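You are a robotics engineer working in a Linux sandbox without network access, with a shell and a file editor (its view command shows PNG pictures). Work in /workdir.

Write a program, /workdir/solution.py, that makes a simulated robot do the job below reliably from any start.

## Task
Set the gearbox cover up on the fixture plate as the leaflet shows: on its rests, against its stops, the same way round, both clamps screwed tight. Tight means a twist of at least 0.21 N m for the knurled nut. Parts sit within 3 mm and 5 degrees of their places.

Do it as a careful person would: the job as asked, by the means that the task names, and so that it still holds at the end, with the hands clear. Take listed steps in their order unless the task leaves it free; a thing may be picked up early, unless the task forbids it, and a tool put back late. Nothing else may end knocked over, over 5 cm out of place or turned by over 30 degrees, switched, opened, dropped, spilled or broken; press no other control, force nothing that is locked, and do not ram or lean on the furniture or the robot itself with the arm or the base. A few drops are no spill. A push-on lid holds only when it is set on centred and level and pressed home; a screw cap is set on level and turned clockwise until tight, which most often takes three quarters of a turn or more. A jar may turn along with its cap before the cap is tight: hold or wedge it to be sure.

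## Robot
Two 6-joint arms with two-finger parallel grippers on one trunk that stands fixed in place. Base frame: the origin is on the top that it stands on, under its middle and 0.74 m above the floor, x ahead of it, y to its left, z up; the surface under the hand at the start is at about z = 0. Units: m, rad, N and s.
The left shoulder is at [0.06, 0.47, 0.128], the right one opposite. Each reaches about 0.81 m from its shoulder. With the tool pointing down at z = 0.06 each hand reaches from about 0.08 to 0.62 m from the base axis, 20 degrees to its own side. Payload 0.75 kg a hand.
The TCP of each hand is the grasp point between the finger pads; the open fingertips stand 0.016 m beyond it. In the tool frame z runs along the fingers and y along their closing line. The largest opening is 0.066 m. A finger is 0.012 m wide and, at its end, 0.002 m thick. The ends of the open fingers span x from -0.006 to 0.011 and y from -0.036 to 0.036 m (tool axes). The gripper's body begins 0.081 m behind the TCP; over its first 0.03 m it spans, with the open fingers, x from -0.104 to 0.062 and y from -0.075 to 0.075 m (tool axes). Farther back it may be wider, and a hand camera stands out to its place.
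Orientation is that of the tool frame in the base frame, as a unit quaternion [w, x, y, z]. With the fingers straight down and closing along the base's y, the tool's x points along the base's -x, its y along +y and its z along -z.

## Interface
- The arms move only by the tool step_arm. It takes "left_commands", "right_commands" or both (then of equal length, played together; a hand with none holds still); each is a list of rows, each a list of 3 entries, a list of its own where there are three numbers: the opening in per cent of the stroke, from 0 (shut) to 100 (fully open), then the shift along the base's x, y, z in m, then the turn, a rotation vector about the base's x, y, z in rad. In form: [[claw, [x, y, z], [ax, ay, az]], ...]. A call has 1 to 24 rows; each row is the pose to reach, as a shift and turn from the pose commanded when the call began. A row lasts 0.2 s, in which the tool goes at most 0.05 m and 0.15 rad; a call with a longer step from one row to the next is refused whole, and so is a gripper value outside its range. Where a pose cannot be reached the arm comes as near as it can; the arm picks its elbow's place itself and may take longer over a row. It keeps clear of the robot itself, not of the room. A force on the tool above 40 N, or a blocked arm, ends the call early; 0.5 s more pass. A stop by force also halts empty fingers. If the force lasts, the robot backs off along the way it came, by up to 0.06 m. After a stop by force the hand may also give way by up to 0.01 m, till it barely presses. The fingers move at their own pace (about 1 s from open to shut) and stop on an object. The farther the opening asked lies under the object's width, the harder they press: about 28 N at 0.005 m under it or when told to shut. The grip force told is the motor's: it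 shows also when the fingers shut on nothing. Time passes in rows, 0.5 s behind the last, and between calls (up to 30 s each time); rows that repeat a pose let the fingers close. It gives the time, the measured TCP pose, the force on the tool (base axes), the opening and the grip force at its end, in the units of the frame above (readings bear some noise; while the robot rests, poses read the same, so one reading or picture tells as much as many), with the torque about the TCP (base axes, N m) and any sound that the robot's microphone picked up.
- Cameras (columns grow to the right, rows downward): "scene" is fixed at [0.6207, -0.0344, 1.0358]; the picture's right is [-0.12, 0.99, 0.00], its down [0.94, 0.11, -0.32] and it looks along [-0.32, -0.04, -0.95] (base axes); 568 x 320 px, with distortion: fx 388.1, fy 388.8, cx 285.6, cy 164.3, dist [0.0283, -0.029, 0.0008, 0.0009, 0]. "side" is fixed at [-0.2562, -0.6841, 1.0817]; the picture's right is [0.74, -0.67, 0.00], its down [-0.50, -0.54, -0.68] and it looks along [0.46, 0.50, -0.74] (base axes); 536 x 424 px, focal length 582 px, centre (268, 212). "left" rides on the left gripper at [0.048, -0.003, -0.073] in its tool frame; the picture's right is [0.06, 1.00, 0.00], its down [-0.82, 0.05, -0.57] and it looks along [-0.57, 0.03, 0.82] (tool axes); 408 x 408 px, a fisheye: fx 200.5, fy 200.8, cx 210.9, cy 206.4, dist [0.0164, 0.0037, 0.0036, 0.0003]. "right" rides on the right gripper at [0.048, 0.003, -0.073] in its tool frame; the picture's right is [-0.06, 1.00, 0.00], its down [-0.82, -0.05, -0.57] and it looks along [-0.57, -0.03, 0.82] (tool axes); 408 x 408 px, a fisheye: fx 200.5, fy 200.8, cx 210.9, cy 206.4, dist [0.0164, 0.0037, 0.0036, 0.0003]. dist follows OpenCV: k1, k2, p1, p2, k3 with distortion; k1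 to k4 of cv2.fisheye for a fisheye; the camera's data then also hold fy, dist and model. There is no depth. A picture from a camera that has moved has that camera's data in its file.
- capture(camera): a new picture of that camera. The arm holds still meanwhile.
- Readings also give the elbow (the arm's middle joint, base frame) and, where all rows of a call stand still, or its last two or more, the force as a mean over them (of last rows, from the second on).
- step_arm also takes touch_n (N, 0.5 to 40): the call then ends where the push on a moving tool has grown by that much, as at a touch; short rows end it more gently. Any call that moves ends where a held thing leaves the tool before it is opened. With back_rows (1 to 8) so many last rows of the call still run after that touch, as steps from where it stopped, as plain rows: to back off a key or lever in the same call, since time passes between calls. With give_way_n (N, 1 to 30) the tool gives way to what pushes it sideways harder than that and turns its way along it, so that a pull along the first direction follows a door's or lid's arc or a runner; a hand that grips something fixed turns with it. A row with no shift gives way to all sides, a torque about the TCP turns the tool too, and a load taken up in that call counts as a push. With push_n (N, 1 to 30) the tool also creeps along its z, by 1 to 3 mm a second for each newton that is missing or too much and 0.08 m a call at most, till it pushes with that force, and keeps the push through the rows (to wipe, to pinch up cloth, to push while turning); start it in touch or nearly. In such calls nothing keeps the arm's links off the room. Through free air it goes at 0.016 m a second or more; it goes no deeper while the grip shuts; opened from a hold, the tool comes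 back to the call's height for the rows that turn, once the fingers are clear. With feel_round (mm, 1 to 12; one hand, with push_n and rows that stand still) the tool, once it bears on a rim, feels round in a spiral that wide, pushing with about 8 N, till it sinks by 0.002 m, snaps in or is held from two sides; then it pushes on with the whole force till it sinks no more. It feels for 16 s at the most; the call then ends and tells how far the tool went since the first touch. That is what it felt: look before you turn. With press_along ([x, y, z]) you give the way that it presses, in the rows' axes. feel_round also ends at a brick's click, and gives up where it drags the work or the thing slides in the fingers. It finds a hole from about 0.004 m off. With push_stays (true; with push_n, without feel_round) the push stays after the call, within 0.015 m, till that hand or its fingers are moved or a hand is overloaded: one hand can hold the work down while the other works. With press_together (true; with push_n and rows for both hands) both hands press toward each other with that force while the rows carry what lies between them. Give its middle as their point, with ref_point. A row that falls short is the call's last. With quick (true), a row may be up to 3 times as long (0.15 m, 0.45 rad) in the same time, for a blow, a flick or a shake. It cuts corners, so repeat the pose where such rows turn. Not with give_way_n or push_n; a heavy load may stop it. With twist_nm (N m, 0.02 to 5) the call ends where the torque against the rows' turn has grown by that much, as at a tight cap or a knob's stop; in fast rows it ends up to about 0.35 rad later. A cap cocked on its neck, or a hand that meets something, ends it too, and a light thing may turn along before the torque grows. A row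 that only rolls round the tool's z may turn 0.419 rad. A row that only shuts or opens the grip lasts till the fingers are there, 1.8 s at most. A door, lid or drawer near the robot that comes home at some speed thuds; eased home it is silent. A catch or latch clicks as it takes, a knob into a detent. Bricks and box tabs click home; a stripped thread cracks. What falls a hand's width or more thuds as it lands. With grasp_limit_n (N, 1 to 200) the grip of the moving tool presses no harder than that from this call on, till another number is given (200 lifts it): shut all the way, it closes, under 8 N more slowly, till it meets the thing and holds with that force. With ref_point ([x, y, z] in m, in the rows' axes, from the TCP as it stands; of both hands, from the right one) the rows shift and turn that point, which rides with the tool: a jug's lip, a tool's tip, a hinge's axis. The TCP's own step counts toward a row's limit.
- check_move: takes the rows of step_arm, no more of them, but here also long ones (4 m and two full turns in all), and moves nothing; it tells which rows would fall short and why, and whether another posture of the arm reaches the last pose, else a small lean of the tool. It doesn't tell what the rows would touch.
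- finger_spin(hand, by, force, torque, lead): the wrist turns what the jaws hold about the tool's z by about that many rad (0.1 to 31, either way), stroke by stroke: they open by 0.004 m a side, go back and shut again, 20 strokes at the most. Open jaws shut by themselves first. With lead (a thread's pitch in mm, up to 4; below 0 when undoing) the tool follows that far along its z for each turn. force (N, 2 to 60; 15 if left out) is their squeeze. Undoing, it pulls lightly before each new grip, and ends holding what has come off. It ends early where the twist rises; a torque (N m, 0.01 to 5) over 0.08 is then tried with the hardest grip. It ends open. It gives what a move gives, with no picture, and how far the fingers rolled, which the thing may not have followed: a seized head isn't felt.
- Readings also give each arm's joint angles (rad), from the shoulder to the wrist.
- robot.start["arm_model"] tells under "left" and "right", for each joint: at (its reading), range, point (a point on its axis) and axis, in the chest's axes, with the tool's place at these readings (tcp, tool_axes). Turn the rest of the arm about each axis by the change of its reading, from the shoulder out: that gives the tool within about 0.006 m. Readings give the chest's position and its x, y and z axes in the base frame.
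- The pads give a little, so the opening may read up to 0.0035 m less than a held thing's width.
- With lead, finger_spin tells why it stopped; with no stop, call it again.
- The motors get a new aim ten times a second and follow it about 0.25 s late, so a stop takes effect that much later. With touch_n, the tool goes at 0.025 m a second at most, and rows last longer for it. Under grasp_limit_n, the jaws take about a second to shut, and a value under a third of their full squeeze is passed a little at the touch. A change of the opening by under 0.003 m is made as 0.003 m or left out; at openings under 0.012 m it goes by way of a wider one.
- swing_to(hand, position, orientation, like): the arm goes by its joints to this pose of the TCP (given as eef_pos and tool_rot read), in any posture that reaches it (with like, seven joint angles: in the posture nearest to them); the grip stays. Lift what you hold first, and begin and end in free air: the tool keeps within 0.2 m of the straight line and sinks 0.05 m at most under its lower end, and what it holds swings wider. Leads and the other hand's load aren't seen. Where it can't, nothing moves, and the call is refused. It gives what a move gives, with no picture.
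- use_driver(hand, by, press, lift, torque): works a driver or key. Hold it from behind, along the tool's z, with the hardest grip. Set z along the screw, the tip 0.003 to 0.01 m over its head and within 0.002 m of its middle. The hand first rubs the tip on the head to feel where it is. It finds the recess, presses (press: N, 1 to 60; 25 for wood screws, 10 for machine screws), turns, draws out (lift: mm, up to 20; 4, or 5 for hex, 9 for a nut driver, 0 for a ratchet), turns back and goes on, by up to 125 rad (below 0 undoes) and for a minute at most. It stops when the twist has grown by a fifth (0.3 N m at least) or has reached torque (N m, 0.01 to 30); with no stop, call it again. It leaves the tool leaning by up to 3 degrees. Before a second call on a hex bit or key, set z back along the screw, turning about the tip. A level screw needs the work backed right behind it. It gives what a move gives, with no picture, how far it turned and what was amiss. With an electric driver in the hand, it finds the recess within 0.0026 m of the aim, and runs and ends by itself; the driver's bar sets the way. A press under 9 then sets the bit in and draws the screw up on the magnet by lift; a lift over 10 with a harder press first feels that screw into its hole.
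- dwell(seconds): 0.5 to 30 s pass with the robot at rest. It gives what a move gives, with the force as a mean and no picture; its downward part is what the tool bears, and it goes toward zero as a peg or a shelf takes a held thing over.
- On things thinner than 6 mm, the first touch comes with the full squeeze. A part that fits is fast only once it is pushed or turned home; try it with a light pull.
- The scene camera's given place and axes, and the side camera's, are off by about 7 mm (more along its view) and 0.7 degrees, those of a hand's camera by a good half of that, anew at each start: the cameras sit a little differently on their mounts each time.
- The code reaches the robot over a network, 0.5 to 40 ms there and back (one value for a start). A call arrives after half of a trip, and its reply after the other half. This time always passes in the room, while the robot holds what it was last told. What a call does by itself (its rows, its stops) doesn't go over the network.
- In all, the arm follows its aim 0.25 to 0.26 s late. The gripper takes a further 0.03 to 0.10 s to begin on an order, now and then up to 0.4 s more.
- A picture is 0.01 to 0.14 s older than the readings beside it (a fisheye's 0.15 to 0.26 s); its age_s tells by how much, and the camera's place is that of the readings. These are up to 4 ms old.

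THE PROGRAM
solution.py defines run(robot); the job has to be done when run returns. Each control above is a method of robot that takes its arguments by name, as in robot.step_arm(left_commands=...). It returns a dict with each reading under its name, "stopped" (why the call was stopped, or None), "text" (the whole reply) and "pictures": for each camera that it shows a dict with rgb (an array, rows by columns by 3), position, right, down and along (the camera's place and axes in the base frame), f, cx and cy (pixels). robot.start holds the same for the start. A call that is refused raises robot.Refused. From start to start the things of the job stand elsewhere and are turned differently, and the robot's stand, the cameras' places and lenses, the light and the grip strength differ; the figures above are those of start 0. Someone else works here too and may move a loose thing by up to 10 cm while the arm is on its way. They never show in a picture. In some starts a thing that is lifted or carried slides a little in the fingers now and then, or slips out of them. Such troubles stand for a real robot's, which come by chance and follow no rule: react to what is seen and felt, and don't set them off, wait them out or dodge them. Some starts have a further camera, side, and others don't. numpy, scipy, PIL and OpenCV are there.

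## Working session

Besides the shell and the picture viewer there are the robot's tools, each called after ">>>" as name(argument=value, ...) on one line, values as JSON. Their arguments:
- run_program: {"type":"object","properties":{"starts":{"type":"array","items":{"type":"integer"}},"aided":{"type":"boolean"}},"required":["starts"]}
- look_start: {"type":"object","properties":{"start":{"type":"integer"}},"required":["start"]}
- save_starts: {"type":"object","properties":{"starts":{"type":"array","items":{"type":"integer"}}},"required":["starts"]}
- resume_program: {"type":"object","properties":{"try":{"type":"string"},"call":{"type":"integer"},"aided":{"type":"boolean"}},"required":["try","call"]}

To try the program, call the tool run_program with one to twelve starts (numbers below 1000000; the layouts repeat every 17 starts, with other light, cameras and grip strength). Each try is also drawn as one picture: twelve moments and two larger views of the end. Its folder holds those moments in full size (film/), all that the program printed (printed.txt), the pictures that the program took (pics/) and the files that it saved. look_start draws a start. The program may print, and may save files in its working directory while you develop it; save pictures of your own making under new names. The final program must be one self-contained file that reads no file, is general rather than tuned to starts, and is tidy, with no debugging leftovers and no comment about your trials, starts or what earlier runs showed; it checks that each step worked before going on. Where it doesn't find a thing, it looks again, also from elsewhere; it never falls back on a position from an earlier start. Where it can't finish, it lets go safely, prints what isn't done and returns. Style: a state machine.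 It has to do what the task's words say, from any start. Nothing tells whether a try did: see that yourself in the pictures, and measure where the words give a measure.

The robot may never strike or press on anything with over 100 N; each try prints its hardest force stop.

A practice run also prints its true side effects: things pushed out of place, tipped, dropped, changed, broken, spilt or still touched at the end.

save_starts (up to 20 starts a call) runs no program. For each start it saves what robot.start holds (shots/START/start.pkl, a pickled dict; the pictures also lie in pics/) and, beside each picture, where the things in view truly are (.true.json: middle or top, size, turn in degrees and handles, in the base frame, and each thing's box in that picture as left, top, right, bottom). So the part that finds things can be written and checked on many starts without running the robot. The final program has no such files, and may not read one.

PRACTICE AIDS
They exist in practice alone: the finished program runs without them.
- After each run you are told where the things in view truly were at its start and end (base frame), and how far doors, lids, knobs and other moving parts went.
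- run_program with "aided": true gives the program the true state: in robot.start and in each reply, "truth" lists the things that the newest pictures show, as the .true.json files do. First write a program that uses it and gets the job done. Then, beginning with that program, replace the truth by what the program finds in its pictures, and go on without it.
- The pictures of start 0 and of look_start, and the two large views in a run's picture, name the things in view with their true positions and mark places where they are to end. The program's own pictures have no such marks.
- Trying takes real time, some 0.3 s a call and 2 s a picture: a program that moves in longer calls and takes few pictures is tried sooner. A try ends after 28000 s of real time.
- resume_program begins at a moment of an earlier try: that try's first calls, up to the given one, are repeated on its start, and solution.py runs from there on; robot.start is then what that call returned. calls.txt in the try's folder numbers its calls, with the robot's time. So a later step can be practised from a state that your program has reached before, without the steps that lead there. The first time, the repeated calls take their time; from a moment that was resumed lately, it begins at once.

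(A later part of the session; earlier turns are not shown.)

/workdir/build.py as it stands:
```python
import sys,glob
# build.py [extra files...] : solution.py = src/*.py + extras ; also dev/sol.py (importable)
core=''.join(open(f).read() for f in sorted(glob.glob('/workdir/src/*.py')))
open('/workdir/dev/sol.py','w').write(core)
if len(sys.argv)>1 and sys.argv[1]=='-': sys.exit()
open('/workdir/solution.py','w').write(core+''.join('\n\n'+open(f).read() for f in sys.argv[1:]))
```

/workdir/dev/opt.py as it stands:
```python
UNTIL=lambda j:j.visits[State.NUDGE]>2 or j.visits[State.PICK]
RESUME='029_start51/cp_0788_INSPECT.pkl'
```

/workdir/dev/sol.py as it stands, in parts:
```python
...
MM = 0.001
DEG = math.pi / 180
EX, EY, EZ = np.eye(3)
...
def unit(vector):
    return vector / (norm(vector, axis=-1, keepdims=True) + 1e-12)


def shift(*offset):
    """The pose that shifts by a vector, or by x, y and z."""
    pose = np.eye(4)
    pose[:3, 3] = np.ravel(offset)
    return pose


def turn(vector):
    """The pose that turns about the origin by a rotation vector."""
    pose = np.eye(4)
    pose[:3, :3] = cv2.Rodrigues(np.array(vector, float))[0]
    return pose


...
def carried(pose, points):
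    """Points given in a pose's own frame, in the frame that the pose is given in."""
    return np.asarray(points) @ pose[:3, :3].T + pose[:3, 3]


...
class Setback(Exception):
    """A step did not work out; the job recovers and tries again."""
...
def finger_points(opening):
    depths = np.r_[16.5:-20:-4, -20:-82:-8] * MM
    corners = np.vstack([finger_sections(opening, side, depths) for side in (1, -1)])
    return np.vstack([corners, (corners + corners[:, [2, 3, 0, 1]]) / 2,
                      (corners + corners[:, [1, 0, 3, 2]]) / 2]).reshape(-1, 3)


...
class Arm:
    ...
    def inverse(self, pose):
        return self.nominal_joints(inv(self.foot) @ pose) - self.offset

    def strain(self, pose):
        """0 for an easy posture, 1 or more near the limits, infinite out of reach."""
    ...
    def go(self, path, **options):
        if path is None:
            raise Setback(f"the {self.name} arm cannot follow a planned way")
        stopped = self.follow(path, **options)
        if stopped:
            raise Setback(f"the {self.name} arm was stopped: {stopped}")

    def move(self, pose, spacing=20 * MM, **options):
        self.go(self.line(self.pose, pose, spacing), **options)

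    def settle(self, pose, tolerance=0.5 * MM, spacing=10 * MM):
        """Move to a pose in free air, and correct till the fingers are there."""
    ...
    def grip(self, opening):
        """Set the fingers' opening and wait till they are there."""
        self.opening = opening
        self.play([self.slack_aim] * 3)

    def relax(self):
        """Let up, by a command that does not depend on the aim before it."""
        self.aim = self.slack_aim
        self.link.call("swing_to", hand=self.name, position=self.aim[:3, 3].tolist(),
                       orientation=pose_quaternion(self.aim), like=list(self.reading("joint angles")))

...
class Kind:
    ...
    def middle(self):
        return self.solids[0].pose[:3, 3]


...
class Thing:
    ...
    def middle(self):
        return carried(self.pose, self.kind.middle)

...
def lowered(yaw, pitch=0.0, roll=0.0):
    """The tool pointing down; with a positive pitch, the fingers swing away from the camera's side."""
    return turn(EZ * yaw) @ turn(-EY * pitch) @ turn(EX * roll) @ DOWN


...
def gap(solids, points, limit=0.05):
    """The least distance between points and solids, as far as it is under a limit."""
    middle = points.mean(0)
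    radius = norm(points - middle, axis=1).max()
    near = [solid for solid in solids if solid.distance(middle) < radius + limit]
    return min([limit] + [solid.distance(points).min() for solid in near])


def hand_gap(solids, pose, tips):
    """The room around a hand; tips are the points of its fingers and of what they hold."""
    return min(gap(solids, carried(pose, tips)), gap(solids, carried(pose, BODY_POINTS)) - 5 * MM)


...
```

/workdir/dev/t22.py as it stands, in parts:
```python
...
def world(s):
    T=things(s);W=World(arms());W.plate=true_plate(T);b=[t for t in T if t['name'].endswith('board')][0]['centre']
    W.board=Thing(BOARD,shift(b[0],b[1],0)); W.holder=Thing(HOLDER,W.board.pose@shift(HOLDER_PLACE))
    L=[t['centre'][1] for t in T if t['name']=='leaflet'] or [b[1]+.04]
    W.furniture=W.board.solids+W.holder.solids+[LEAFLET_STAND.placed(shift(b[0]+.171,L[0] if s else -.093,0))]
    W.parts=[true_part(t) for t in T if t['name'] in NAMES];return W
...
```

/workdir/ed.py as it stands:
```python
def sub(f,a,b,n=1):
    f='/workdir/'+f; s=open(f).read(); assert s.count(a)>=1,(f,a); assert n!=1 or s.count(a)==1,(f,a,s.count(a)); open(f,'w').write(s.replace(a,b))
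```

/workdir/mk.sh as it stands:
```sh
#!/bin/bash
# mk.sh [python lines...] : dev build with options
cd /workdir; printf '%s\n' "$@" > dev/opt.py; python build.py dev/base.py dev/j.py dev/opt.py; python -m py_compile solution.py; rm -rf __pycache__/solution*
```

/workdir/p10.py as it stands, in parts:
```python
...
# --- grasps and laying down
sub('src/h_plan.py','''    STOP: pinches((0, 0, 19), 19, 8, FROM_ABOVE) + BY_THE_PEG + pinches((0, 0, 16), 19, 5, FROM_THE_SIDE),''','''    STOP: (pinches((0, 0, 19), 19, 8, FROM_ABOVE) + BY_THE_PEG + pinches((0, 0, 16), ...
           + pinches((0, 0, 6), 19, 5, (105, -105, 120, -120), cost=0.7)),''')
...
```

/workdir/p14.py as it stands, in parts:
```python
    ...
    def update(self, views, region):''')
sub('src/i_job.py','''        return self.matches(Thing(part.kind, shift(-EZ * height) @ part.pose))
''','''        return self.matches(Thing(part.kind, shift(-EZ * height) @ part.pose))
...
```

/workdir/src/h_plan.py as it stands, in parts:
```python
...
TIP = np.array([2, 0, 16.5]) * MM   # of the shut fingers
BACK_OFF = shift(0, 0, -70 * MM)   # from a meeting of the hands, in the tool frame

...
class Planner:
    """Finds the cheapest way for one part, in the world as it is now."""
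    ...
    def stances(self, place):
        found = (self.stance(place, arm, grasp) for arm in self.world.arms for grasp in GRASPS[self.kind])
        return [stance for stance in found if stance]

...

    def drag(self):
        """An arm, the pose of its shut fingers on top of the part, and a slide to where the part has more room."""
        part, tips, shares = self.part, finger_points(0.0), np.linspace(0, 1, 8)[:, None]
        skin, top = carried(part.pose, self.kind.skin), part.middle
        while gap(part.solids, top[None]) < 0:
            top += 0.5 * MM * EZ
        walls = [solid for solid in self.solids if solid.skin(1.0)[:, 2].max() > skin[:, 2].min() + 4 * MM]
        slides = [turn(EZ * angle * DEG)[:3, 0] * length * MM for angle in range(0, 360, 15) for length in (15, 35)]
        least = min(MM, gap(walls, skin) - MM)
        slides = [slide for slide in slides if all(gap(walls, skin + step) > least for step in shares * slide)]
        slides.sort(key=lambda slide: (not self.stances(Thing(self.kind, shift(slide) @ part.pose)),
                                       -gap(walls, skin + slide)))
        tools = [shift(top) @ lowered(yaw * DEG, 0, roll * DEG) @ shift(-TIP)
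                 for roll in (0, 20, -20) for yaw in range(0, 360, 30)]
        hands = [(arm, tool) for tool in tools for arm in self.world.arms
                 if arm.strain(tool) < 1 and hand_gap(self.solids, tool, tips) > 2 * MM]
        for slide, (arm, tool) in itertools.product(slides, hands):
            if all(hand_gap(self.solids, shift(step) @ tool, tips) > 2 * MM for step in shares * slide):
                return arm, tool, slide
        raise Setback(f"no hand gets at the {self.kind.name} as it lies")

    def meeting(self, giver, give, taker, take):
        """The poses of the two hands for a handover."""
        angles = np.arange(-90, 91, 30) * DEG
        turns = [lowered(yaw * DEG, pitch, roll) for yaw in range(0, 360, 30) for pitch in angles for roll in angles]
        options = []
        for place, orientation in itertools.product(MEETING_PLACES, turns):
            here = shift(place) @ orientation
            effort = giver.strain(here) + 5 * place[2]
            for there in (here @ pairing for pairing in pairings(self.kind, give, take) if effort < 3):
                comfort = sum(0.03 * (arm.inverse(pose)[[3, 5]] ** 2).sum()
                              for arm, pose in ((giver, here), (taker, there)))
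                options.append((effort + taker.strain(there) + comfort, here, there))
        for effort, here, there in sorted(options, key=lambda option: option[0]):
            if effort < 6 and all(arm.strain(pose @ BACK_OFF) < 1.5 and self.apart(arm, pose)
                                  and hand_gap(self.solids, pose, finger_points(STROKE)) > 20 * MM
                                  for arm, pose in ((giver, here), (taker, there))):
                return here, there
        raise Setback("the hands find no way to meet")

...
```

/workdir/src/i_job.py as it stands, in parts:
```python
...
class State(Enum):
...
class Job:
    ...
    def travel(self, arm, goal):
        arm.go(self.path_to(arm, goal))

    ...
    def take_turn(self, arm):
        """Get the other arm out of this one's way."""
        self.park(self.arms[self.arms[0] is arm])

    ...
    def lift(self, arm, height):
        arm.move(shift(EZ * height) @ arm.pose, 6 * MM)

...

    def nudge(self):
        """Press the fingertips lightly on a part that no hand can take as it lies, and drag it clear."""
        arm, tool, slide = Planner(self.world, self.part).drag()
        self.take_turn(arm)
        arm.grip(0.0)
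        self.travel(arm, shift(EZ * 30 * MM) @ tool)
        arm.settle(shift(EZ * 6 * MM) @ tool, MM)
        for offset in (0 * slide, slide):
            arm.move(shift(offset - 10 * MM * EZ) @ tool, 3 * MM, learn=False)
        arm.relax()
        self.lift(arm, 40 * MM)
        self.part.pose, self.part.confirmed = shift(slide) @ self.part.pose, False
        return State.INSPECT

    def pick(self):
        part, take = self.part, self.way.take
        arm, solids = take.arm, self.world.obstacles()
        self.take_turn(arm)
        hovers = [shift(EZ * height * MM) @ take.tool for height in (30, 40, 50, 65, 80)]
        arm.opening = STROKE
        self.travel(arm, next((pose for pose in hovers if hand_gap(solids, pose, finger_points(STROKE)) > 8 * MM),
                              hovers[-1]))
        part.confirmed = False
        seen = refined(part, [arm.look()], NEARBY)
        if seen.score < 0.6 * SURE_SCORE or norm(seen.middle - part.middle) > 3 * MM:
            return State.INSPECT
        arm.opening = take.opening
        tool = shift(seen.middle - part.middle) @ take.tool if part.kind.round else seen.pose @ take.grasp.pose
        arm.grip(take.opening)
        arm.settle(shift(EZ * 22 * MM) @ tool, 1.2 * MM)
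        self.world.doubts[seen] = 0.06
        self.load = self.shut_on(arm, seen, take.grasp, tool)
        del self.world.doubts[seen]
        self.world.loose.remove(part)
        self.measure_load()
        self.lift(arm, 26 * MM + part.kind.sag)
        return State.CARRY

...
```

```bash
cd /workdir && python - <<'E'
from ed import sub
s=open('src/h_plan.py').read()
a=s.index('    def drag(self):'); b=s.index('    def meeting(self')
s=s[:a]+'''    def push(self):
        """An arm, two poses between which its shut fingers push the part to more room, and the part's slide."""
        part, tips, shares = self.part, finger_points(0.0), np.linspace(0, 1, 6)[:, None]
        skin = carried(part.pose, self.kind.skin)
        walls = [solid for solid in self.solids if solid.skin(1.0)[:, 2].max() > skin[:, 2].min() + 4 * MM]
        slides = [turn(EZ * angle * DEG)[:3, 0] * length * MM for angle in range(0, 360, 15) for length in (12, 30)]
        least = min(MM, gap(walls, skin) - MM)
        slides = [slide for slide in slides if all(gap(walls, skin + step) > least for step in shares * slide)]
        slides.sort(key=lambda slide: (not self.stances(Thing(self.kind, shift(slide) @ part.pose)),
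                                       -gap(walls, skin + slide)))
        point = np.r_[part.middle[:2], min(skin[:, 2].max() - 3.5 * MM, part.middle[2] + 7 * MM)]
        leans = [(0, 0)] + [lean for angle in (15 * DEG, -15 * DEG) for lean in ((0, angle), (angle, 0))]
        for slide, lean, yaw in itertools.product(slides, leans, np.arange(0, 360, 30) * DEG):
            start = shift(point) @ lowered(yaw, *lean) @ shift(-TIP)
            while gap(part.solids, carried(start, tips)) < 2 * MM:
                start = shift(-unit(slide) * MM) @ start
            steps = np.vstack([shares * slide, shares * EZ * 30 * MM])
            arm = min(self.world.arms, key=lambda arm: arm.strain(start))
            if arm.strain(start) < 1 and all(hand_gap(self.solids, shift(step) @ start, tips) > 1.5 * MM for step in steps):
                return arm, start, slide
        raise Setback(f"no hand gets at the {self.kind.name} as it lies")

'''+s[b:]
open('src/h_plan.py','w').write(s)
s=open('src/i_job.py').read()
a=s.index('    def nudge(self):'); b=s.index('    def pick(self')
s=s[:a]+'''    def nudge(self):
        """With shut fingers, push a part that no hand can take as it lies to where it has more room."""
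        arm, start, slide = Planner(self.world, self.part).push()
        self.take_turn(arm)
        arm.grip(0.0)
        self.travel(arm, shift(EZ * 30 * MM) @ start)
        for height in (14 * MM, 0.0):
            arm.settle(shift(EZ * height) @ start, 0.8 * MM)
        arm.move(shift(slide) @ start, 3 * MM, learn=False)
        arm.relax()
        self.lift(arm, 40 * MM)
        self.part.pose, self.part.confirmed = shift(slide) @ self.part.pose, False
        return State.INSPECT

'''+s[b:]
open('src/i_job.py','w').write(s)
sub('src/h_plan.py','"""An arm, two poses between which its shut fingers push the part to more room, and the part\'s slide."""','"""An arm, a pose of its shut fingers beside the part, and a slide that pushes the part to more room."""')
E
python build.py - && cd dev && sed -i 's/\.drag()/.push()/g' t84.py && time python t84.py | cut -c1-200
```

```text
nut plate no grasp 7/40 (392,-77,47 t53) (291,-66,44 t0) (380,3,47 t53) (301,-105,47 t53) (402,-150,47 t53) (290,-109,47 t53) (423,10,47 t90)
   nut(392,-77,47 t53 s0.00) [26.0, -15.0] True 8.7s
   nut(291,-66,44 t0 s0.00) [8.5, 8.5] False 139.8s stuck
   nut(380,3,47 t53 s0.00) [26.0, 15.0] True 5.3s
   nut(301,-105,47 t53 s0.00) [-7.8, 29.0] False 15.1s [-26.0, -15.0] True 12.9s
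   nut(402,-150,47 t53 s0.00) [21.2, -21.2] True 8.8s
   nut(290,-109,47 t53 s0.00) [-21.2, 21.2] True 9.6s
   nut(423,10,47 t90 s0.00) [7.8, 29.0] True 7.6s
nut off no grasp 2/40 (344,274,13 t53) (496,-65,25 t90)
   nut(344,274,13 t53 s0.00) [0.0, 30.0] True 4.2s
   nut(496,-65,25 t90 s0.00) [-6.0, -10.4] True 3.5s
stop plate no grasp 2/40 (341,-7,43 t90) (318,5,43 t90)
   stop(341,-7,43 t90 s0.00) [26.0, 15.0] True 13.4s
   stop(318,5,43 t90 s0.00) [0.0, 30.0] True 14.2s
clamp plate no grasp 6/40 (363,-33,43 t90) (341,-26,53 t37) (243,-4,43 t90) (240,-124,43 t90) (373,-73,43 t90) (237,-126,43 t90)
   clamp(363,-33,43 t90 s0.00) [15.0, 26.0] True 3.7s
   clamp(341,-26,53 t37 s0.00) [30.0, 0.0] True 11.9s
   clamp(243,-4,43 t90 s0.00) [-15.0, 26.0] True 4.4s
   clamp(240,-124,43 t90 s0.00) [-29.0, 7.8] True 2.2s
   clamp(373,-73,43 t90 s0.00) [29.0, -7.8] False 0.3s [30.0, 0.0] True 0.7s
   clamp(237,-126,43 t90 s0.00) [-30.0, 0.0] True 2.9s
nut(301,-63,38 t180 s0.70) []Traceback (most recent call last):
  File "/workdir/dev/t84.py", line 13, in <module>
    j=job_at('029_start51/cp_0788_INSPECT.pkl'); p=j.world.identify(NUT,j.part.middle,views('029_start51',788,795)); j.world.loose=[p]; P=Planner(j.world,p); print(brief(p),[(s.arm.name,round(s.grasp.slant/DEG),s.grasp.width,round(s.cost,1)) for s in P.stances(p)]); a,t,s=P.push(); print(a.name,mm(t[:3,3]),t[:3,2],mm(s))
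                                                                                                                                                                                                                                                                                 ~~~~~~^^
  File "/workdir/dev/sol.py", line 1593, in push
    raise Setback(f"no hand gets at the {self.kind.name} as it lies")
sol.Setback: no hand gets at the nut as it lies

real	8m30.721s
user	8m26.853s
sys	0m0.228s
```

```bash
cd /workdir && python - <<'E'
from ed import sub
s=open('src/h_plan.py').read()
a=s.index('    def push(self):'); b=s.index('    def meeting(self')
s=s[:a]+'''    def slides(self):
        """Shifts along which the part meets nothing, first those after which it can be taken and has room."""
        skin = carried(self.part.pose, self.kind.skin)
        walls = [solid for solid in self.solids if solid.skin(1.0)[:, 2].max() > skin[:, 2].min() + 4 * MM]
        least = min(MM, gap(walls, skin) - MM)
        slides = [turn(EZ * angle * DEG)[:3, 0] * length * MM for angle in range(0, 360, 15) for length in (12, 30)]
        free = [slide for slide in slides if all(gap(walls, skin + step) > least for step in SHARES * slide)]
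        return sorted(free, key=lambda slide: (not self.stances(Thing(self.kind, shift(slide) @ self.part.pose)),
                                               -gap(walls, skin + slide)))

    def push(self):
        """An arm, the pose of its shut fingers next to the part, and the steps from there that move the part.
        They push it from the side; where there is no room for that, they rub over its top."""
        part, tips = self.part, finger_points(0.0)
        height = min(carried(part.pose, self.kind.skin)[:, 2].max() - 3.5 * MM, part.middle[2] + 7 * MM)
        tools = [shift(*part.middle[:2], height) @ lowered(*np.array([yaw, *lean]) * DEG) @ shift(-TIP)
                 for lean in ((0, 0), (20, 0), (-20, 0), (0, 20), (0, -20)) for yaw in range(0, 360, 30)]
        for rubbing, slide, tool in itertools.product((False, True), self.slides(), tools):
            while gap(part.solids, carried(tool, tips)) < 2 * MM:
                tool = shift((EZ if rubbing else -unit(slide)) * MM) @ tool
            arm = min(self.world.arms, key=lambda arm: arm.strain(tool))
            if arm.strain(tool) < 1 and all(hand_gap(self.solids, shift(step) @ tool, tips) > 1.5 * MM
                                            for step in np.vstack([SHARES * slide, SHARES * EZ * 30 * MM])):
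                return arm, tool, SHARES * slide - rubbing * 10 * MM * EZ
        raise Setback(f"no hand gets at the {self.kind.name} as it lies")

'''+s[b:]
open('src/h_plan.py','w').write(s)
sub('src/h_plan.py',"BACK_OFF = shift","SHARES = np.linspace(0, 1, 7)[:, None]   # of a short way, at which it is checked\nBACK_OFF = shift")
s=open('src/i_job.py').read()
a=s.index('    def nudge(self):'); b=s.index('    def pick(self')
s=s[:a]+'''    def nudge(self):
        """With shut fingers, move a part that no hand can take as it lies to where it has more room."""
        arm, tool, steps = Planner(self.world, self.part).push()
        self.take_turn(arm)
        arm.grip(0.0)
        self.travel(arm, shift(EZ * 30 * MM) @ tool)
        for height in (14 * MM, 0.0):
            arm.settle(shift(EZ * height) @ tool, 0.8 * MM)
        arm.go([arm.inverse(shift(step) @ tool) for step in steps], learn=False)
        arm.relax()
        self.lift(arm, 40 * MM)
        self.part.pose, self.part.confirmed = shift(steps[-1] - steps[0]) @ self.part.pose, False
        return State.INSPECT

'''+s[b:]
open('src/i_job.py','w').write(s)
E
ls runs/029_start53/cp_00*; ./mk.sh "UNTIL=lambda j:j.visits[State.PICK]" "RESUME={51:'029_start51/cp_0788_INSPECT.pkl',53:'029_start53/cp_0092_INSPECT.pkl'}[int(os.getcwd().split('start')[-1].split('_')[0])]" "_i=Job.inspect" "def _in(s):" "    r=_i(s)" "    return State.NUDGE if r is State.PICK and s.visits[State.NUDGE]<3 and '53' in RESUME else r" "Job.inspect=_in"
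```

```text
runs/029_start53/cp_0000_CALIBRATE.pkl
runs/029_start53/cp_0052_SURVEY.pkl
runs/029_start53/cp_0096_CHOOSE.pkl
runs/029_start53/cp_0096_INSPECT.pkl
```

```bash
cd /workdir && sed -i 's/cp_0092_INSPECT/cp_0096_INSPECT/' dev/opt.py && python build.py dev/base.py dev/j.py dev/opt.py
```

```text
(no output)
```

>>> resume_program(try="029_start53", call=96, aided=true)

```text
start 53: the program ran to its end; ended at 475 s after 68 calls; force stops 0; side effects: none; picture: runs/033_start53/film.png
truly, at the start (base frame, m): fixture plate middle [0.292, -0.09, 0.054], turned -90.0 degrees; rest button middle [0.31, 0.208, 0.02], turned 66.0 degrees; rest button middle [0.294, 0.243, 0.025], turned 81.0 degrees; rest button middle [0.373, 0.253, 0.025], turned 48.0 degrees; stop post middle [0.43, -0.048, 0.033], turned 140.0 degrees; stop post middle [0.449, 0.24, 0.033], turned -163.0 degrees; stop post middle [0.515, 0.199, 0.009], turned 90.0 degrees; cast gearbox cover middle [0.422, 0.14, 0.025], turned 93.0 degrees; heel clamp middle [0.38, -0.28, 0.041], turned -90.0 degrees; heel clamp middle [0.38, -0.36, 0.041], turned -90.0 degrees; knurled nut middle [0.291, -0.397, 0.02], turned 130.0 degrees; knurled nut middle [0.359, -0.456, 0.013], turned 32.0 degrees; measuring fixture kit board middle [0.322, -0.09, 0.012], turned -90.0 degrees; clamp holder middle [0.382, -0.32, 0.036], turned -90.0 degrees; leaflet middle [0.589, -0.05, 0.133], turned -90.0 degrees; red test lead middle [0.356, 0.315, 0.003]
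truly, at the end (base frame, m): fixture plate middle [0.292, -0.09, 0.054], turned -90.0 degrees; rest button middle [0.314, 0.228, 0.02], turned 70.0 degrees; rest button middle [0.297, 0.33, 0.008], turned 39.0 degrees; rest button middle [0.376, 0.268, 0.012], turned -60.0 degrees; stop post middle [0.43, -0.048, 0.033], turned 140.0 degrees; stop post middle [0.449, 0.24, 0.033], turned -163.0 degrees; stop post middle [0.515, 0.199, 0.009], turned 90.0 degrees; cast gearbox cover middle [0.422, 0.14, 0.025], turned 93.0 degrees; heel clamp middle [0.38, -0.28, 0.041], turned -90.0 degrees; heel clamp middle [0.38, -0.36, 0.041], turned -90.0 degrees; knurled nut middle [0.291, -0.397, 0.02], turned 130.0 degrees; knurled nut middle [0.359, -0.456, 0.013], turned 32.0 degrees; red test lead middle [0.356, 0.316, 0.003]; red banana plug middle [0.202, 0.295, 0.006], turned -90.0 degrees; red banana plug middle [0.202, 0.335, 0.006], turned -88.0 degrees; yellow test lead middle [0.356, 0.4, 0.003]
```

```bash
cd /workdir && grep -v "grip \|plate" runs/033_start53/log.txt | cut -c1-170 | head -60
```

```text
#96 INSPECT 10s cpu t=228 rest at C3 <- rest(291,243,30 t0 s0.84) L0>L0 site 0.6 err[0.5, 0.0, 0.1] t0/0
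    #107+1 settle [-0.5, -0.5, 0.1, -0.2, -0.2, -0.2]
    #108+2 settle [-0.0, 0.4, 0.3, 0.0, 0.0, -0.1]
#105 NUDGE 9s cpu t=260 
#113 INSPECT 13s cpu t=274 rest at C3 <- rest(283,272,30 t0 s0.84) L0>L0 site 0.6 err[-10.2, -58.0, 17.1] t0/90
#120 CHOOSE 17s cpu t=274 rest at C3 <- rest(369,254,30 t0 s0.70) L0>L0 site 0.6
#120 INSPECT 19s cpu t=322 rest at C3 <- rest(369,253,29 t0 s0.81) L0>L0 site 0.6 err[0.3, -0.2, -0.3] t0/0
    #130+2 settle [0.1, 0.6, -0.0, -0.2, 0.1, 0.3]
    #132+1 settle [-0.2, 0.6, 0.1, 0.1, 0.2, 0.3]
#128 NUDGE 12s cpu t=362 
#136 INSPECT 16s cpu t=376 rest at C3 <- rest(378,262,29 t0 s0.81) L0>L0 site 0.6 err[5.8, -6.7, 12.7] t0/110
#143 CHOOSE 19s cpu t=376 rest at C3 <- rest(302,211,19 t91 s0.68) L105>R0 site 2.6
#143 INSPECT 26s cpu t=417 rest at C3 <- rest(302,211,19 t88 s0.70) L105>R0 site 2.9 err[-0.1, 0.3, -0.5] t88/90
    #151+2 settle [-0.3, -0.0, 0.4, -0.1, -0.1, -0.3]
    #153+1 settle [0.2, -0.4, -0.3, 0.3, 0.2, -0.2]
#149 NUDGE 10s cpu t=461 
#157 INSPECT 32s cpu t=475 rest at C3 <- rest(305,231,19 t89 s0.72) L105>R0 site 2.7 err[-0.2, 0.6, -0.2] t89/90
```

```bash
cd /workdir && ./mk.sh "UNTIL=lambda j:j.setbacks>=9"
```

```text
(no output)
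```

>>> run_program(starts=[58,59,61,62,63,64,65,66], aided=true)

```text
start 58: the program ran to its end; ended at 1388 s after 732 calls; force stops 0; side effects: none; picture: runs/034_start58/film.png
truly, at the start (base frame, m): fixture plate middle [0.336, -0.098, 0.054], turned -2.0 degrees; rest button middle [0.304, 0.18, 0.025], turned 178.0 degrees; rest button middle [0.277, 0.14, 0.026], turned -90.0 degrees; rest button middle [0.37, 0.235, 0.025], turned 48.0 degrees; stop post middle [0.334, 0.022, 0.033], turned 61.0 degrees; stop post middle [0.41, 0.252, 0.033], turned 25.0 degrees; stop post middle [0.309, 0.213, 0.033], turned 105.0 degrees; cast gearbox cover middle [0.422, 0.14, 0.025], turned 93.0 degrees; heel clamp middle [0.38, -0.28, 0.041], turned -90.0 degrees; heel clamp middle [0.38, -0.36, 0.041], turned -90.0 degrees; knurled nut middle [0.381, -0.425, 0.02], turned 8.0 degrees; knurled nut middle [0.466, -0.351, 0.02], turned 97.0 degrees; measuring fixture kit board middle [0.322, -0.09, 0.012], turned -90.0 degrees; clamp holder middle [0.382, -0.32, 0.036], turned -90.0 degrees; leaflet middle [0.589, -0.05, 0.133], turned -90.0 degrees; red test lead middle [0.356, 0.315, 0.003]
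truly, at the end (base frame, m): fixture plate middle [0.336, -0.098, 0.054], turned -2.0 degrees; rest button middle [0.286, -0.109, 0.037], turned 58.0 degrees; rest button middle [0.337, -0.086, 0.037], turned -150.0 degrees; rest button middle [0.386, -0.113, 0.037], turned 17.0 degrees; stop post middle [0.261, -0.083, 0.045], turned 58.0 degrees; stop post middle [0.288, -0.058, 0.045], turned -47.0 degrees; stop post middle [0.387, -0.062, 0.045], turned 74.0 degrees; cast gearbox cover middle [0.335, -0.097, 0.063], turned -2.0 degrees; heel clamp middle [0.384, -0.14, 0.055], turned -2.0 degrees; heel clamp middle [0.286, -0.135, 0.055], turned -2.0 degrees; knurled nut middle [0.285, -0.134, 0.083], turned 21.0 degrees; knurled nut middle [0.385, -0.137, 0.083], turned 81.0 degrees; yellow banana plug middle [0.202, 0.38, 0.006], turned -90.0 degrees; red banana plug middle [0.202, 0.335, 0.006], turned -90.0 degrees; yellow banana plug middle [0.202, 0.42, 0.006], turned -90.0 degrees; red banana plug middle [0.202, 0.295, 0.006], turned -90.0 degrees

start 59: the program ran to its end; ended at 1527 s after 793 calls; force stops 0; side effects: none; picture: runs/034_start59/film.png
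truly, at the start (base frame, m): fixture plate middle [0.342, -0.04, 0.054], turned -90.0 degrees; rest button middle [0.37, 0.185, 0.025], turned -76.0 degrees; rest button middle [0.343, 0.233, 0.025], turned -68.0 degrees; rest button middle [0.459, 0.299, 0.025], turned -159.0 degrees; stop post middle [0.479, 0.077, 0.033], turned -36.0 degrees; stop post middle [0.398, 0.28, 0.033], turned 103.0 degrees; stop post middle [0.333, 0.17, 0.033], turned 23.0 degrees; cast gearbox cover middle [0.472, 0.19, 0.025], turned 93.0 degrees; heel clamp middle [0.43, -0.23, 0.041], turned -90.0 degrees; heel clamp middle [0.43, -0.31, 0.041], turned -90.0 degrees; knurled nut middle [0.351, -0.264, 0.02], turned 149.0 degrees; knurled nut middle [0.406, -0.4, 0.012], turned -65.0 degrees; measuring fixture kit board middle [0.372, -0.04, 0.012], turned -90.0 degrees; clamp holder middle [0.432, -0.27, 0.036], turned -90.0 degrees; red banana plug middle [0.252, 0.345, 0.006], turned -90.0 degrees; red banana plug middle [0.252, 0.385, 0.006], turned -90.0 degrees
truly, at the end (base frame, m): fixture plate middle [0.342, -0.04, 0.054], turned -90.0 degrees; rest button middle [0.354, -0.04, 0.037], turned -60.0 degrees; stop post middle [0.38, -0.09, 0.045], turned 24.0 degrees; stop post middle [0.38, 0.01, 0.045], turned 103.0 degrees; stop post middle [0.354, 0.036, 0.046], turned 14.0 degrees; cast gearbox cover middle [0.343, -0.038, 0.063], turned -90.0 degrees; heel clamp middle [0.303, -0.09, 0.055], turned -90.0 degrees; heel clamp middle [0.302, 0.009, 0.055], turned -90.0 degrees; knurled nut middle [0.304, 0.01, 0.083], turned -175.0 degrees; knurled nut middle [0.304, -0.09, 0.083], turned -46.0 degrees; red banana plug middle [0.252, 0.345, 0.006], turned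 -90.0 degrees; red banana plug middle [0.252, 0.385, 0.006], turned -90.0 degrees; black banana plug middle [0.252, -0.425, 0.006], turned -90.0 degrees; yellow banana plug middle [0.252, 0.43, 0.006], turned -90.0 degrees; black banana plug middle [0.252, -0.465, 0.006], turned -90.0 degrees; yellow banana plug middle [0.252, 0.47, 0.006], turned -90.0 degrees

start 61: the program ran to its end; ended at 1626 s after 779 calls; force stops 0; side effects: none; picture: runs/034_start61/film.png
truly, at the start (base frame, m): fixture plate middle [0.342, -0.09, 0.054], turned -90.0 degrees; rest button middle [0.405, 0.207, 0.025], turned -116.0 degrees; rest button middle [0.363, 0.162, 0.025], turned -72.0 degrees; rest button middle [0.384, 0.269, 0.013], turned 164.0 degrees; stop post middle [0.497, -0.076, 0.033], turned 44.0 degrees; stop post middle [0.322, 0.216, 0.033], turned -121.0 degrees; stop post middle [0.484, 0.245, 0.033], turned 143.0 degrees; cast gearbox cover middle [0.472, 0.14, 0.025], turned 93.0 degrees; heel clamp middle [0.43, -0.28, 0.041], turned -90.0 degrees; heel clamp middle [0.43, -0.36, 0.041], turned -90.0 degrees; knurled nut middle [0.45, -0.449, 0.013], turned 121.0 degrees; knurled nut middle [0.363, -0.455, 0.013], turned -5.0 degrees; measuring fixture kit board middle [0.372, -0.09, 0.012], turned -90.0 degrees; red banana plug middle [0.252, 0.295, 0.006], turned -90.0 degrees; clamp holder middle [0.432, -0.32, 0.036], turned -90.0 degrees; red test lead middle [0.406, 0.315, 0.003]
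truly, at the end (base frame, m): fixture plate middle [0.342, -0.09, 0.054], turned -90.0 degrees; rest button middle [0.329, -0.14, 0.037], turned 154.0 degrees; rest button middle [0.329, -0.04, 0.037], turned 11.0 degrees; rest button middle [0.354, -0.091, 0.037], turned 116.0 degrees; stop post middle [0.38, -0.04, 0.045], turned 78.0 degrees; stop post middle [0.354, -0.014, 0.046], turned -77.0 degrees; stop post middle [0.38, -0.14, 0.045], turned 78.0 degrees; cast gearbox cover middle [0.343, -0.088, 0.063], turned -90.0 degrees; heel clamp middle [0.302, -0.041, 0.055], turned -91.0 degrees; heel clamp middle [0.302, -0.14, 0.055], turned -90.0 degrees; knurled nut middle [0.305, -0.04, 0.083], turned 92.0 degrees; knurled nut middle [0.305, -0.14, 0.083], turned -30.0 degrees; yellow banana plug middle [0.252, 0.38, 0.006], turned -90.0 degrees; red banana plug middle [0.252, 0.335, 0.006], turned -90.0 degrees; yellow banana plug middle [0.252, 0.42, 0.006], turned -90.0 degrees; red banana plug middle [0.252, 0.295, 0.006], turned -90.0 degrees

start 62: the program ran to its end; ended at 1434 s after 712 calls; force stops 0; side effects: none; picture: runs/034_start62/film.png
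truly, at the start (base frame, m): fixture plate middle [0.292, -0.09, 0.054], turned -90.0 degrees; rest button middle [0.291, 0.231, 0.025], turned 27.0 degrees; rest button middle [0.308, 0.157, 0.025], turned 111.0 degrees; rest button middle [0.375, 0.313, 0.013], turned -177.0 degrees; stop post middle [0.283, -0.239, 0.033], turned 31.0 degrees; stop post middle [0.409, 0.248, 0.033], turned 97.0 degrees; stop post middle [0.317, 0.195, 0.033], turned 3.0 degrees; cast gearbox cover middle [0.422, 0.14, 0.025], turned 93.0 degrees; heel clamp middle [0.38, -0.28, 0.041], turned -90.0 degrees; heel clamp middle [0.38, -0.36, 0.041], turned -90.0 degrees; knurled nut middle [0.297, -0.39, 0.02], turned -30.0 degrees; knurled nut middle [0.401, -0.414, 0.02], turned -93.0 degrees; measuring fixture kit board middle [0.322, -0.09, 0.012], turned -90.0 degrees; clamp holder middle [0.382, -0.32, 0.036], turned -90.0 degrees; leaflet middle [0.589, -0.05, 0.133], turned -90.0 degrees; red banana plug middle [0.202, 0.295, 0.006], turned -90.0 degrees
truly, at the end (base frame, m): fixture plate middle [0.292, -0.09, 0.054], turned -90.0 degrees; rest button middle [0.279, -0.04, 0.037], turned 75.0 degrees; rest button middle [0.28, -0.14, 0.037], turned 34.0 degrees; stop post middle [0.305, -0.014, 0.045], turned 45.0 degrees; stop post middle [0.33, -0.04, 0.045], turned 63.0 degrees; stop post middle [0.33, -0.14, 0.045], turned -40.0 degrees; cast gearbox cover middle [0.292, -0.089, 0.063], turned -90.0 degrees; heel clamp middle [0.253, -0.141, 0.055], turned -90.0 degrees; heel clamp middle [0.252, -0.041, 0.055], turned -90.0 degrees; knurled nut middle [0.255, -0.14, 0.083], turned -76.0 degrees; knurled nut middle [0.255, -0.04, 0.083], turned -154.0 degrees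; yellow banana plug middle [0.202, 0.38, 0.006], turned -90.0 degrees; red banana plug middle [0.202, 0.335, 0.006], turned -90.0 degrees; yellow banana plug middle [0.202, 0.42, 0.006], turned -90.0 degrees; red banana plug middle [0.202, 0.295, 0.006], turned -90.0 degrees; black banana plug middle [0.202, -0.475, 0.006], turned -90.0 degrees

start 63: the program ran to its end; ended at 1691 s after 816 calls; force stops 0; side effects: none; picture: runs/034_start63/film.png
truly, at the start (base frame, m): fixture plate middle [0.342, -0.09, 0.054], turned -90.0 degrees; rest button middle [0.439, 0.272, 0.013], turned -69.0 degrees; rest button middle [0.373, 0.254, 0.025], turned -127.0 degrees; rest button middle [0.593, 0.203, 0.013], turned 83.0 degrees; stop post middle [0.345, 0.129, 0.022], turned -59.0 degrees; stop post middle [0.39, 0.215, 0.033], turned -9.0 degrees; stop post middle [0.335, 0.241, 0.033], turned -124.0 degrees; cast gearbox cover middle [0.472, 0.14, 0.025], turned 93.0 degrees; heel clamp middle [0.43, -0.28, 0.041], turned -90.0 degrees; heel clamp middle [0.43, -0.36, 0.041], turned -90.0 degrees; knurled nut middle [0.321, -0.306, 0.02], turned -95.0 degrees; knurled nut middle [0.504, -0.403, 0.02], turned 83.0 degrees; measuring fixture kit board middle [0.372, -0.09, 0.012], turned -90.0 degrees; clamp holder middle [0.432, -0.32, 0.036], turned -90.0 degrees; red banana plug middle [0.252, 0.295, 0.006], turned -90.0 degrees; red test lead middle [0.406, 0.315, 0.003]
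truly, at the end (base frame, m): fixture plate middle [0.342, -0.09, 0.054], turned -90.0 degrees; rest button middle [0.329, -0.14, 0.037], turned -113.0 degrees; rest button middle [0.329, -0.04, 0.037], turned 144.0 degrees; stop post middle [0.38, -0.14, 0.045], turned -161.0 degrees; stop post middle [0.38, -0.04, 0.045], turned 14.0 degrees; stop post middle [0.354, -0.014, 0.046], turned -105.0 degrees; cast gearbox cover middle [0.343, -0.088, 0.063], turned -90.0 degrees; heel clamp middle [0.302, -0.141, 0.055], turned -91.0 degrees; heel clamp middle [0.302, -0.041, 0.055], turned -90.0 degrees; knurled nut middle [0.305, -0.04, 0.083], turned -145.0 degrees; knurled nut middle [0.305, -0.14, 0.083], turned 75.0 degrees; yellow banana plug middle [0.252, 0.38, 0.006], turned -90.0 degrees; red banana plug middle [0.252, 0.335, 0.006], turned -90.0 degrees; yellow banana plug middle [0.252, 0.42, 0.006], turned -90.0 degrees; red banana plug middle [0.252, 0.295, 0.006], turned -90.0 degrees; black banana plug middle [0.252, -0.475, 0.006], turned -90.0 degrees
PICK: the right arm was stopped: stopped in row 6 (right hand): the held thing left the tool; the commanded pose is now the measured one

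start 64: the program ran to its end; ended at 1550 s after 792 calls; force stops 0; side effects: none; picture: runs/034_start64/film.png
truly, at the start (base frame, m): fixture plate middle [0.29, -0.103, 0.054], turned -173.0 degrees; rest button middle [0.324, 0.178, 0.025], turned 45.0 degrees; rest button middle [0.296, 0.232, 0.025], turned 97.0 degrees; rest button middle [0.277, 0.195, 0.026], turned -90.0 degrees; stop post middle [0.437, 0.019, 0.033], turned 168.0 degrees; stop post middle [0.26, 0.182, 0.021], turned 22.0 degrees; stop post middle [0.349, 0.218, 0.033], turned 75.0 degrees; cast gearbox cover middle [0.422, 0.14, 0.025], turned 93.0 degrees; heel clamp middle [0.38, -0.28, 0.041], turned -90.0 degrees; heel clamp middle [0.38, -0.36, 0.041], turned -90.0 degrees; knurled nut middle [0.272, -0.28, 0.02], turned -90.0 degrees; knurled nut middle [0.463, -0.335, 0.02], turned -157.0 degrees; measuring fixture kit board middle [0.322, -0.09, 0.012], turned -90.0 degrees; clamp holder middle [0.382, -0.32, 0.036], turned -90.0 degrees; red test lead middle [0.356, 0.315, 0.003]; red banana plug middle [0.202, 0.295, 0.006], turned -90.0 degrees
truly, at the end (base frame, m): fixture plate middle [0.29, -0.103, 0.054], turned -173.0 degrees; rest button middle [0.338, -0.084, 0.037], turned 22.0 degrees; rest button middle [0.239, -0.097, 0.037], turned 67.0 degrees; rest button middle [0.292, -0.115, 0.037], turned -177.0 degrees; stop post middle [0.367, -0.106, 0.046], turned -160.0 degrees; stop post middle [0.245, -0.147, 0.045], turned 142.0 degrees; stop post middle [0.344, -0.135, 0.045], turned -9.0 degrees; cast gearbox cover middle [0.293, -0.104, 0.063], turned -173.0 degrees; heel clamp middle [0.236, -0.07, 0.055], turned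 -173.0 degrees; heel clamp middle [0.336, -0.057, 0.055], turned -173.0 degrees; knurled nut middle [0.335, -0.06, 0.083], turned -159.0 degrees; knurled nut middle [0.236, -0.072, 0.083], turned -139.0 degrees; yellow banana plug middle [0.202, 0.38, 0.006], turned -90.0 degrees; red banana plug middle [0.202, 0.335, 0.006], turned -90.0 degrees; yellow banana plug middle [0.202, 0.42, 0.006], turned -90.0 degrees; red banana plug middle [0.202, 0.295, 0.006], turned -90.0 degrees

start 65: the program ran to its end; ended at 1467 s after 736 calls; force stops 0; side effects: none; picture: runs/034_start65/film.png
truly, at the start (base frame, m): fixture plate middle [0.292, -0.09, 0.054], turned -90.0 degrees; rest button middle [0.296, 0.147, 0.025], turned 101.0 degrees; rest button middle [0.428, 0.251, 0.025], turned -62.0 degrees; rest button middle [0.327, 0.228, 0.025], turned 7.0 degrees; stop post middle [0.404, -0.169, 0.033], turned 131.0 degrees; stop post middle [0.492, 0.202, 0.021], turned 34.0 degrees; stop post middle [0.304, 0.181, 0.033], turned -103.0 degrees; cast gearbox cover middle [0.422, 0.14, 0.025], turned 93.0 degrees; heel clamp middle [0.38, -0.28, 0.041], turned -90.0 degrees; heel clamp middle [0.38, -0.36, 0.041], turned -90.0 degrees; knurled nut middle [0.347, -0.449, 0.012], turned -57.0 degrees; knurled nut middle [0.31, -0.338, 0.02], turned -77.0 degrees; measuring fixture kit board middle [0.322, -0.09, 0.012], turned -90.0 degrees; clamp holder middle [0.382, -0.32, 0.036], turned -90.0 degrees; red test lead middle [0.356, 0.315, 0.003]; red banana plug middle [0.202, 0.295, 0.006], turned -90.0 degrees
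truly, at the end (base frame, m): fixture plate middle [0.292, -0.09, 0.054], turned -90.0 degrees; rest button middle [0.305, -0.09, 0.037], turned 146.0 degrees; rest button middle [0.28, -0.04, 0.037], turned -32.0 degrees; rest button middle [0.28, -0.14, 0.037], turned 81.0 degrees; stop post middle [0.304, -0.014, 0.045], turned 139.0 degrees; stop post middle [0.33, -0.04, 0.045], turned -27.0 degrees; stop post middle [0.33, -0.14, 0.045], turned -147.0 degrees; cast gearbox cover middle [0.292, -0.088, 0.063], turned -91.0 degrees; heel clamp middle [0.254, -0.14, 0.055], turned -90.0 degrees; heel clamp middle [0.252, -0.041, 0.055], turned -90.0 degrees; knurled nut middle [0.255, -0.14, 0.083], turned 8.0 degrees; knurled nut middle [0.255, -0.04, 0.083], turned -105.0 degrees; yellow banana plug middle [0.202, 0.38, 0.006], turned -90.0 degrees; red banana plug middle [0.202, 0.335, 0.006], turned -90.0 degrees; yellow banana plug middle [0.202, 0.42, 0.006], turned -90.0 degrees; red banana plug middle [0.202, 0.295, 0.006], turned -90.0 degrees

start 66: the program ran to its end; ended at 1358 s after 680 calls; force stops 0; side effects: none; picture: runs/034_start66/film.png
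truly, at the start (base frame, m): fixture plate middle [0.342, -0.09, 0.054], turned -90.0 degrees; rest button middle [0.328, 0.213, 0.025], turned 76.0 degrees; rest button middle [0.41, 0.16, 0.025], turned -136.0 degrees; rest button middle [0.497, 0.238, 0.025], turned 122.0 degrees; stop post middle [0.455, -0.057, 0.033], turned 6.0 degrees; stop post middle [0.381, 0.244, 0.033], turned 140.0 degrees; stop post middle [0.42, 0.257, 0.033], turned 161.0 degrees; cast gearbox cover middle [0.472, 0.14, 0.025], turned 93.0 degrees; heel clamp middle [0.43, -0.28, 0.041], turned -90.0 degrees; heel clamp middle [0.43, -0.36, 0.041], turned -90.0 degrees; knurled nut middle [0.325, -0.375, 0.02], turned -104.0 degrees; knurled nut middle [0.385, -0.427, 0.02], turned -126.0 degrees; measuring fixture kit board middle [0.372, -0.09, 0.012], turned -90.0 degrees; clamp holder middle [0.432, -0.32, 0.036], turned -90.0 degrees; red banana plug middle [0.252, 0.295, 0.006], turned -90.0 degrees; leaflet middle [0.639, -0.05, 0.133], turned -90.0 degrees
truly, at the end (base frame, m): fixture plate middle [0.342, -0.09, 0.054], turned -90.0 degrees; rest button middle [0.33, -0.14, 0.037], turned 1.0 degrees; rest button middle [0.329, -0.041, 0.037], turned -31.0 degrees; rest button middle [0.355, -0.09, 0.037], turned 75.0 degrees; stop post middle [0.354, -0.014, 0.045], turned 12.0 degrees; stop post middle [0.38, -0.04, 0.045], turned 35.0 degrees; stop post middle [0.38, -0.14, 0.045], turned 119.0 degrees; cast gearbox cover middle [0.343, -0.089, 0.063], turned -90.0 degrees; heel clamp middle [0.303, -0.04, 0.055], turned -90.0 degrees; heel clamp middle [0.303, -0.14, 0.055], turned -90.0 degrees; knurled nut middle [0.305, -0.14, 0.083], turned -91.0 degrees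; knurled nut middle [0.305, -0.04, 0.083], turned -176.0 degrees; yellow banana plug middle [0.252, 0.38, 0.006], turned -90.0 degrees; red banana plug middle [0.252, 0.335, 0.006], turned -90.0 degrees; yellow banana plug middle [0.252, 0.42, 0.006], turned -90.0 degrees; red banana plug middle [0.252, 0.295, 0.006], turned -90.0 degrees
```

```bash
cd /workdir && wc -l src/*.py && ls runs | tail -12 && awk 'length>120 {print FILENAME": "FNR": "length}' src/*.py | head -80
```

```text
   191 src/a_base.py
   257 src/b_arm.py
   111 src/c_view.py
   141 src/d_plate.py
    97 src/e_parts.py
   216 src/f_match.py
   368 src/g_world.py
   243 src/h_plan.py
   673 src/i_job.py
  2297 total
030_start51
031_start55
032_start51
033_start53
034_start58
034_start59
034_start61
034_start62
034_start63
034_start64
034_start65
034_start66
src/g_world.py: 96: 121
src/g_world.py: 140: 123
src/g_world.py: 265: 123
src/i_job.py: 40: 129
src/i_job.py: 101: 125
src/i_job.py: 659: 122
```

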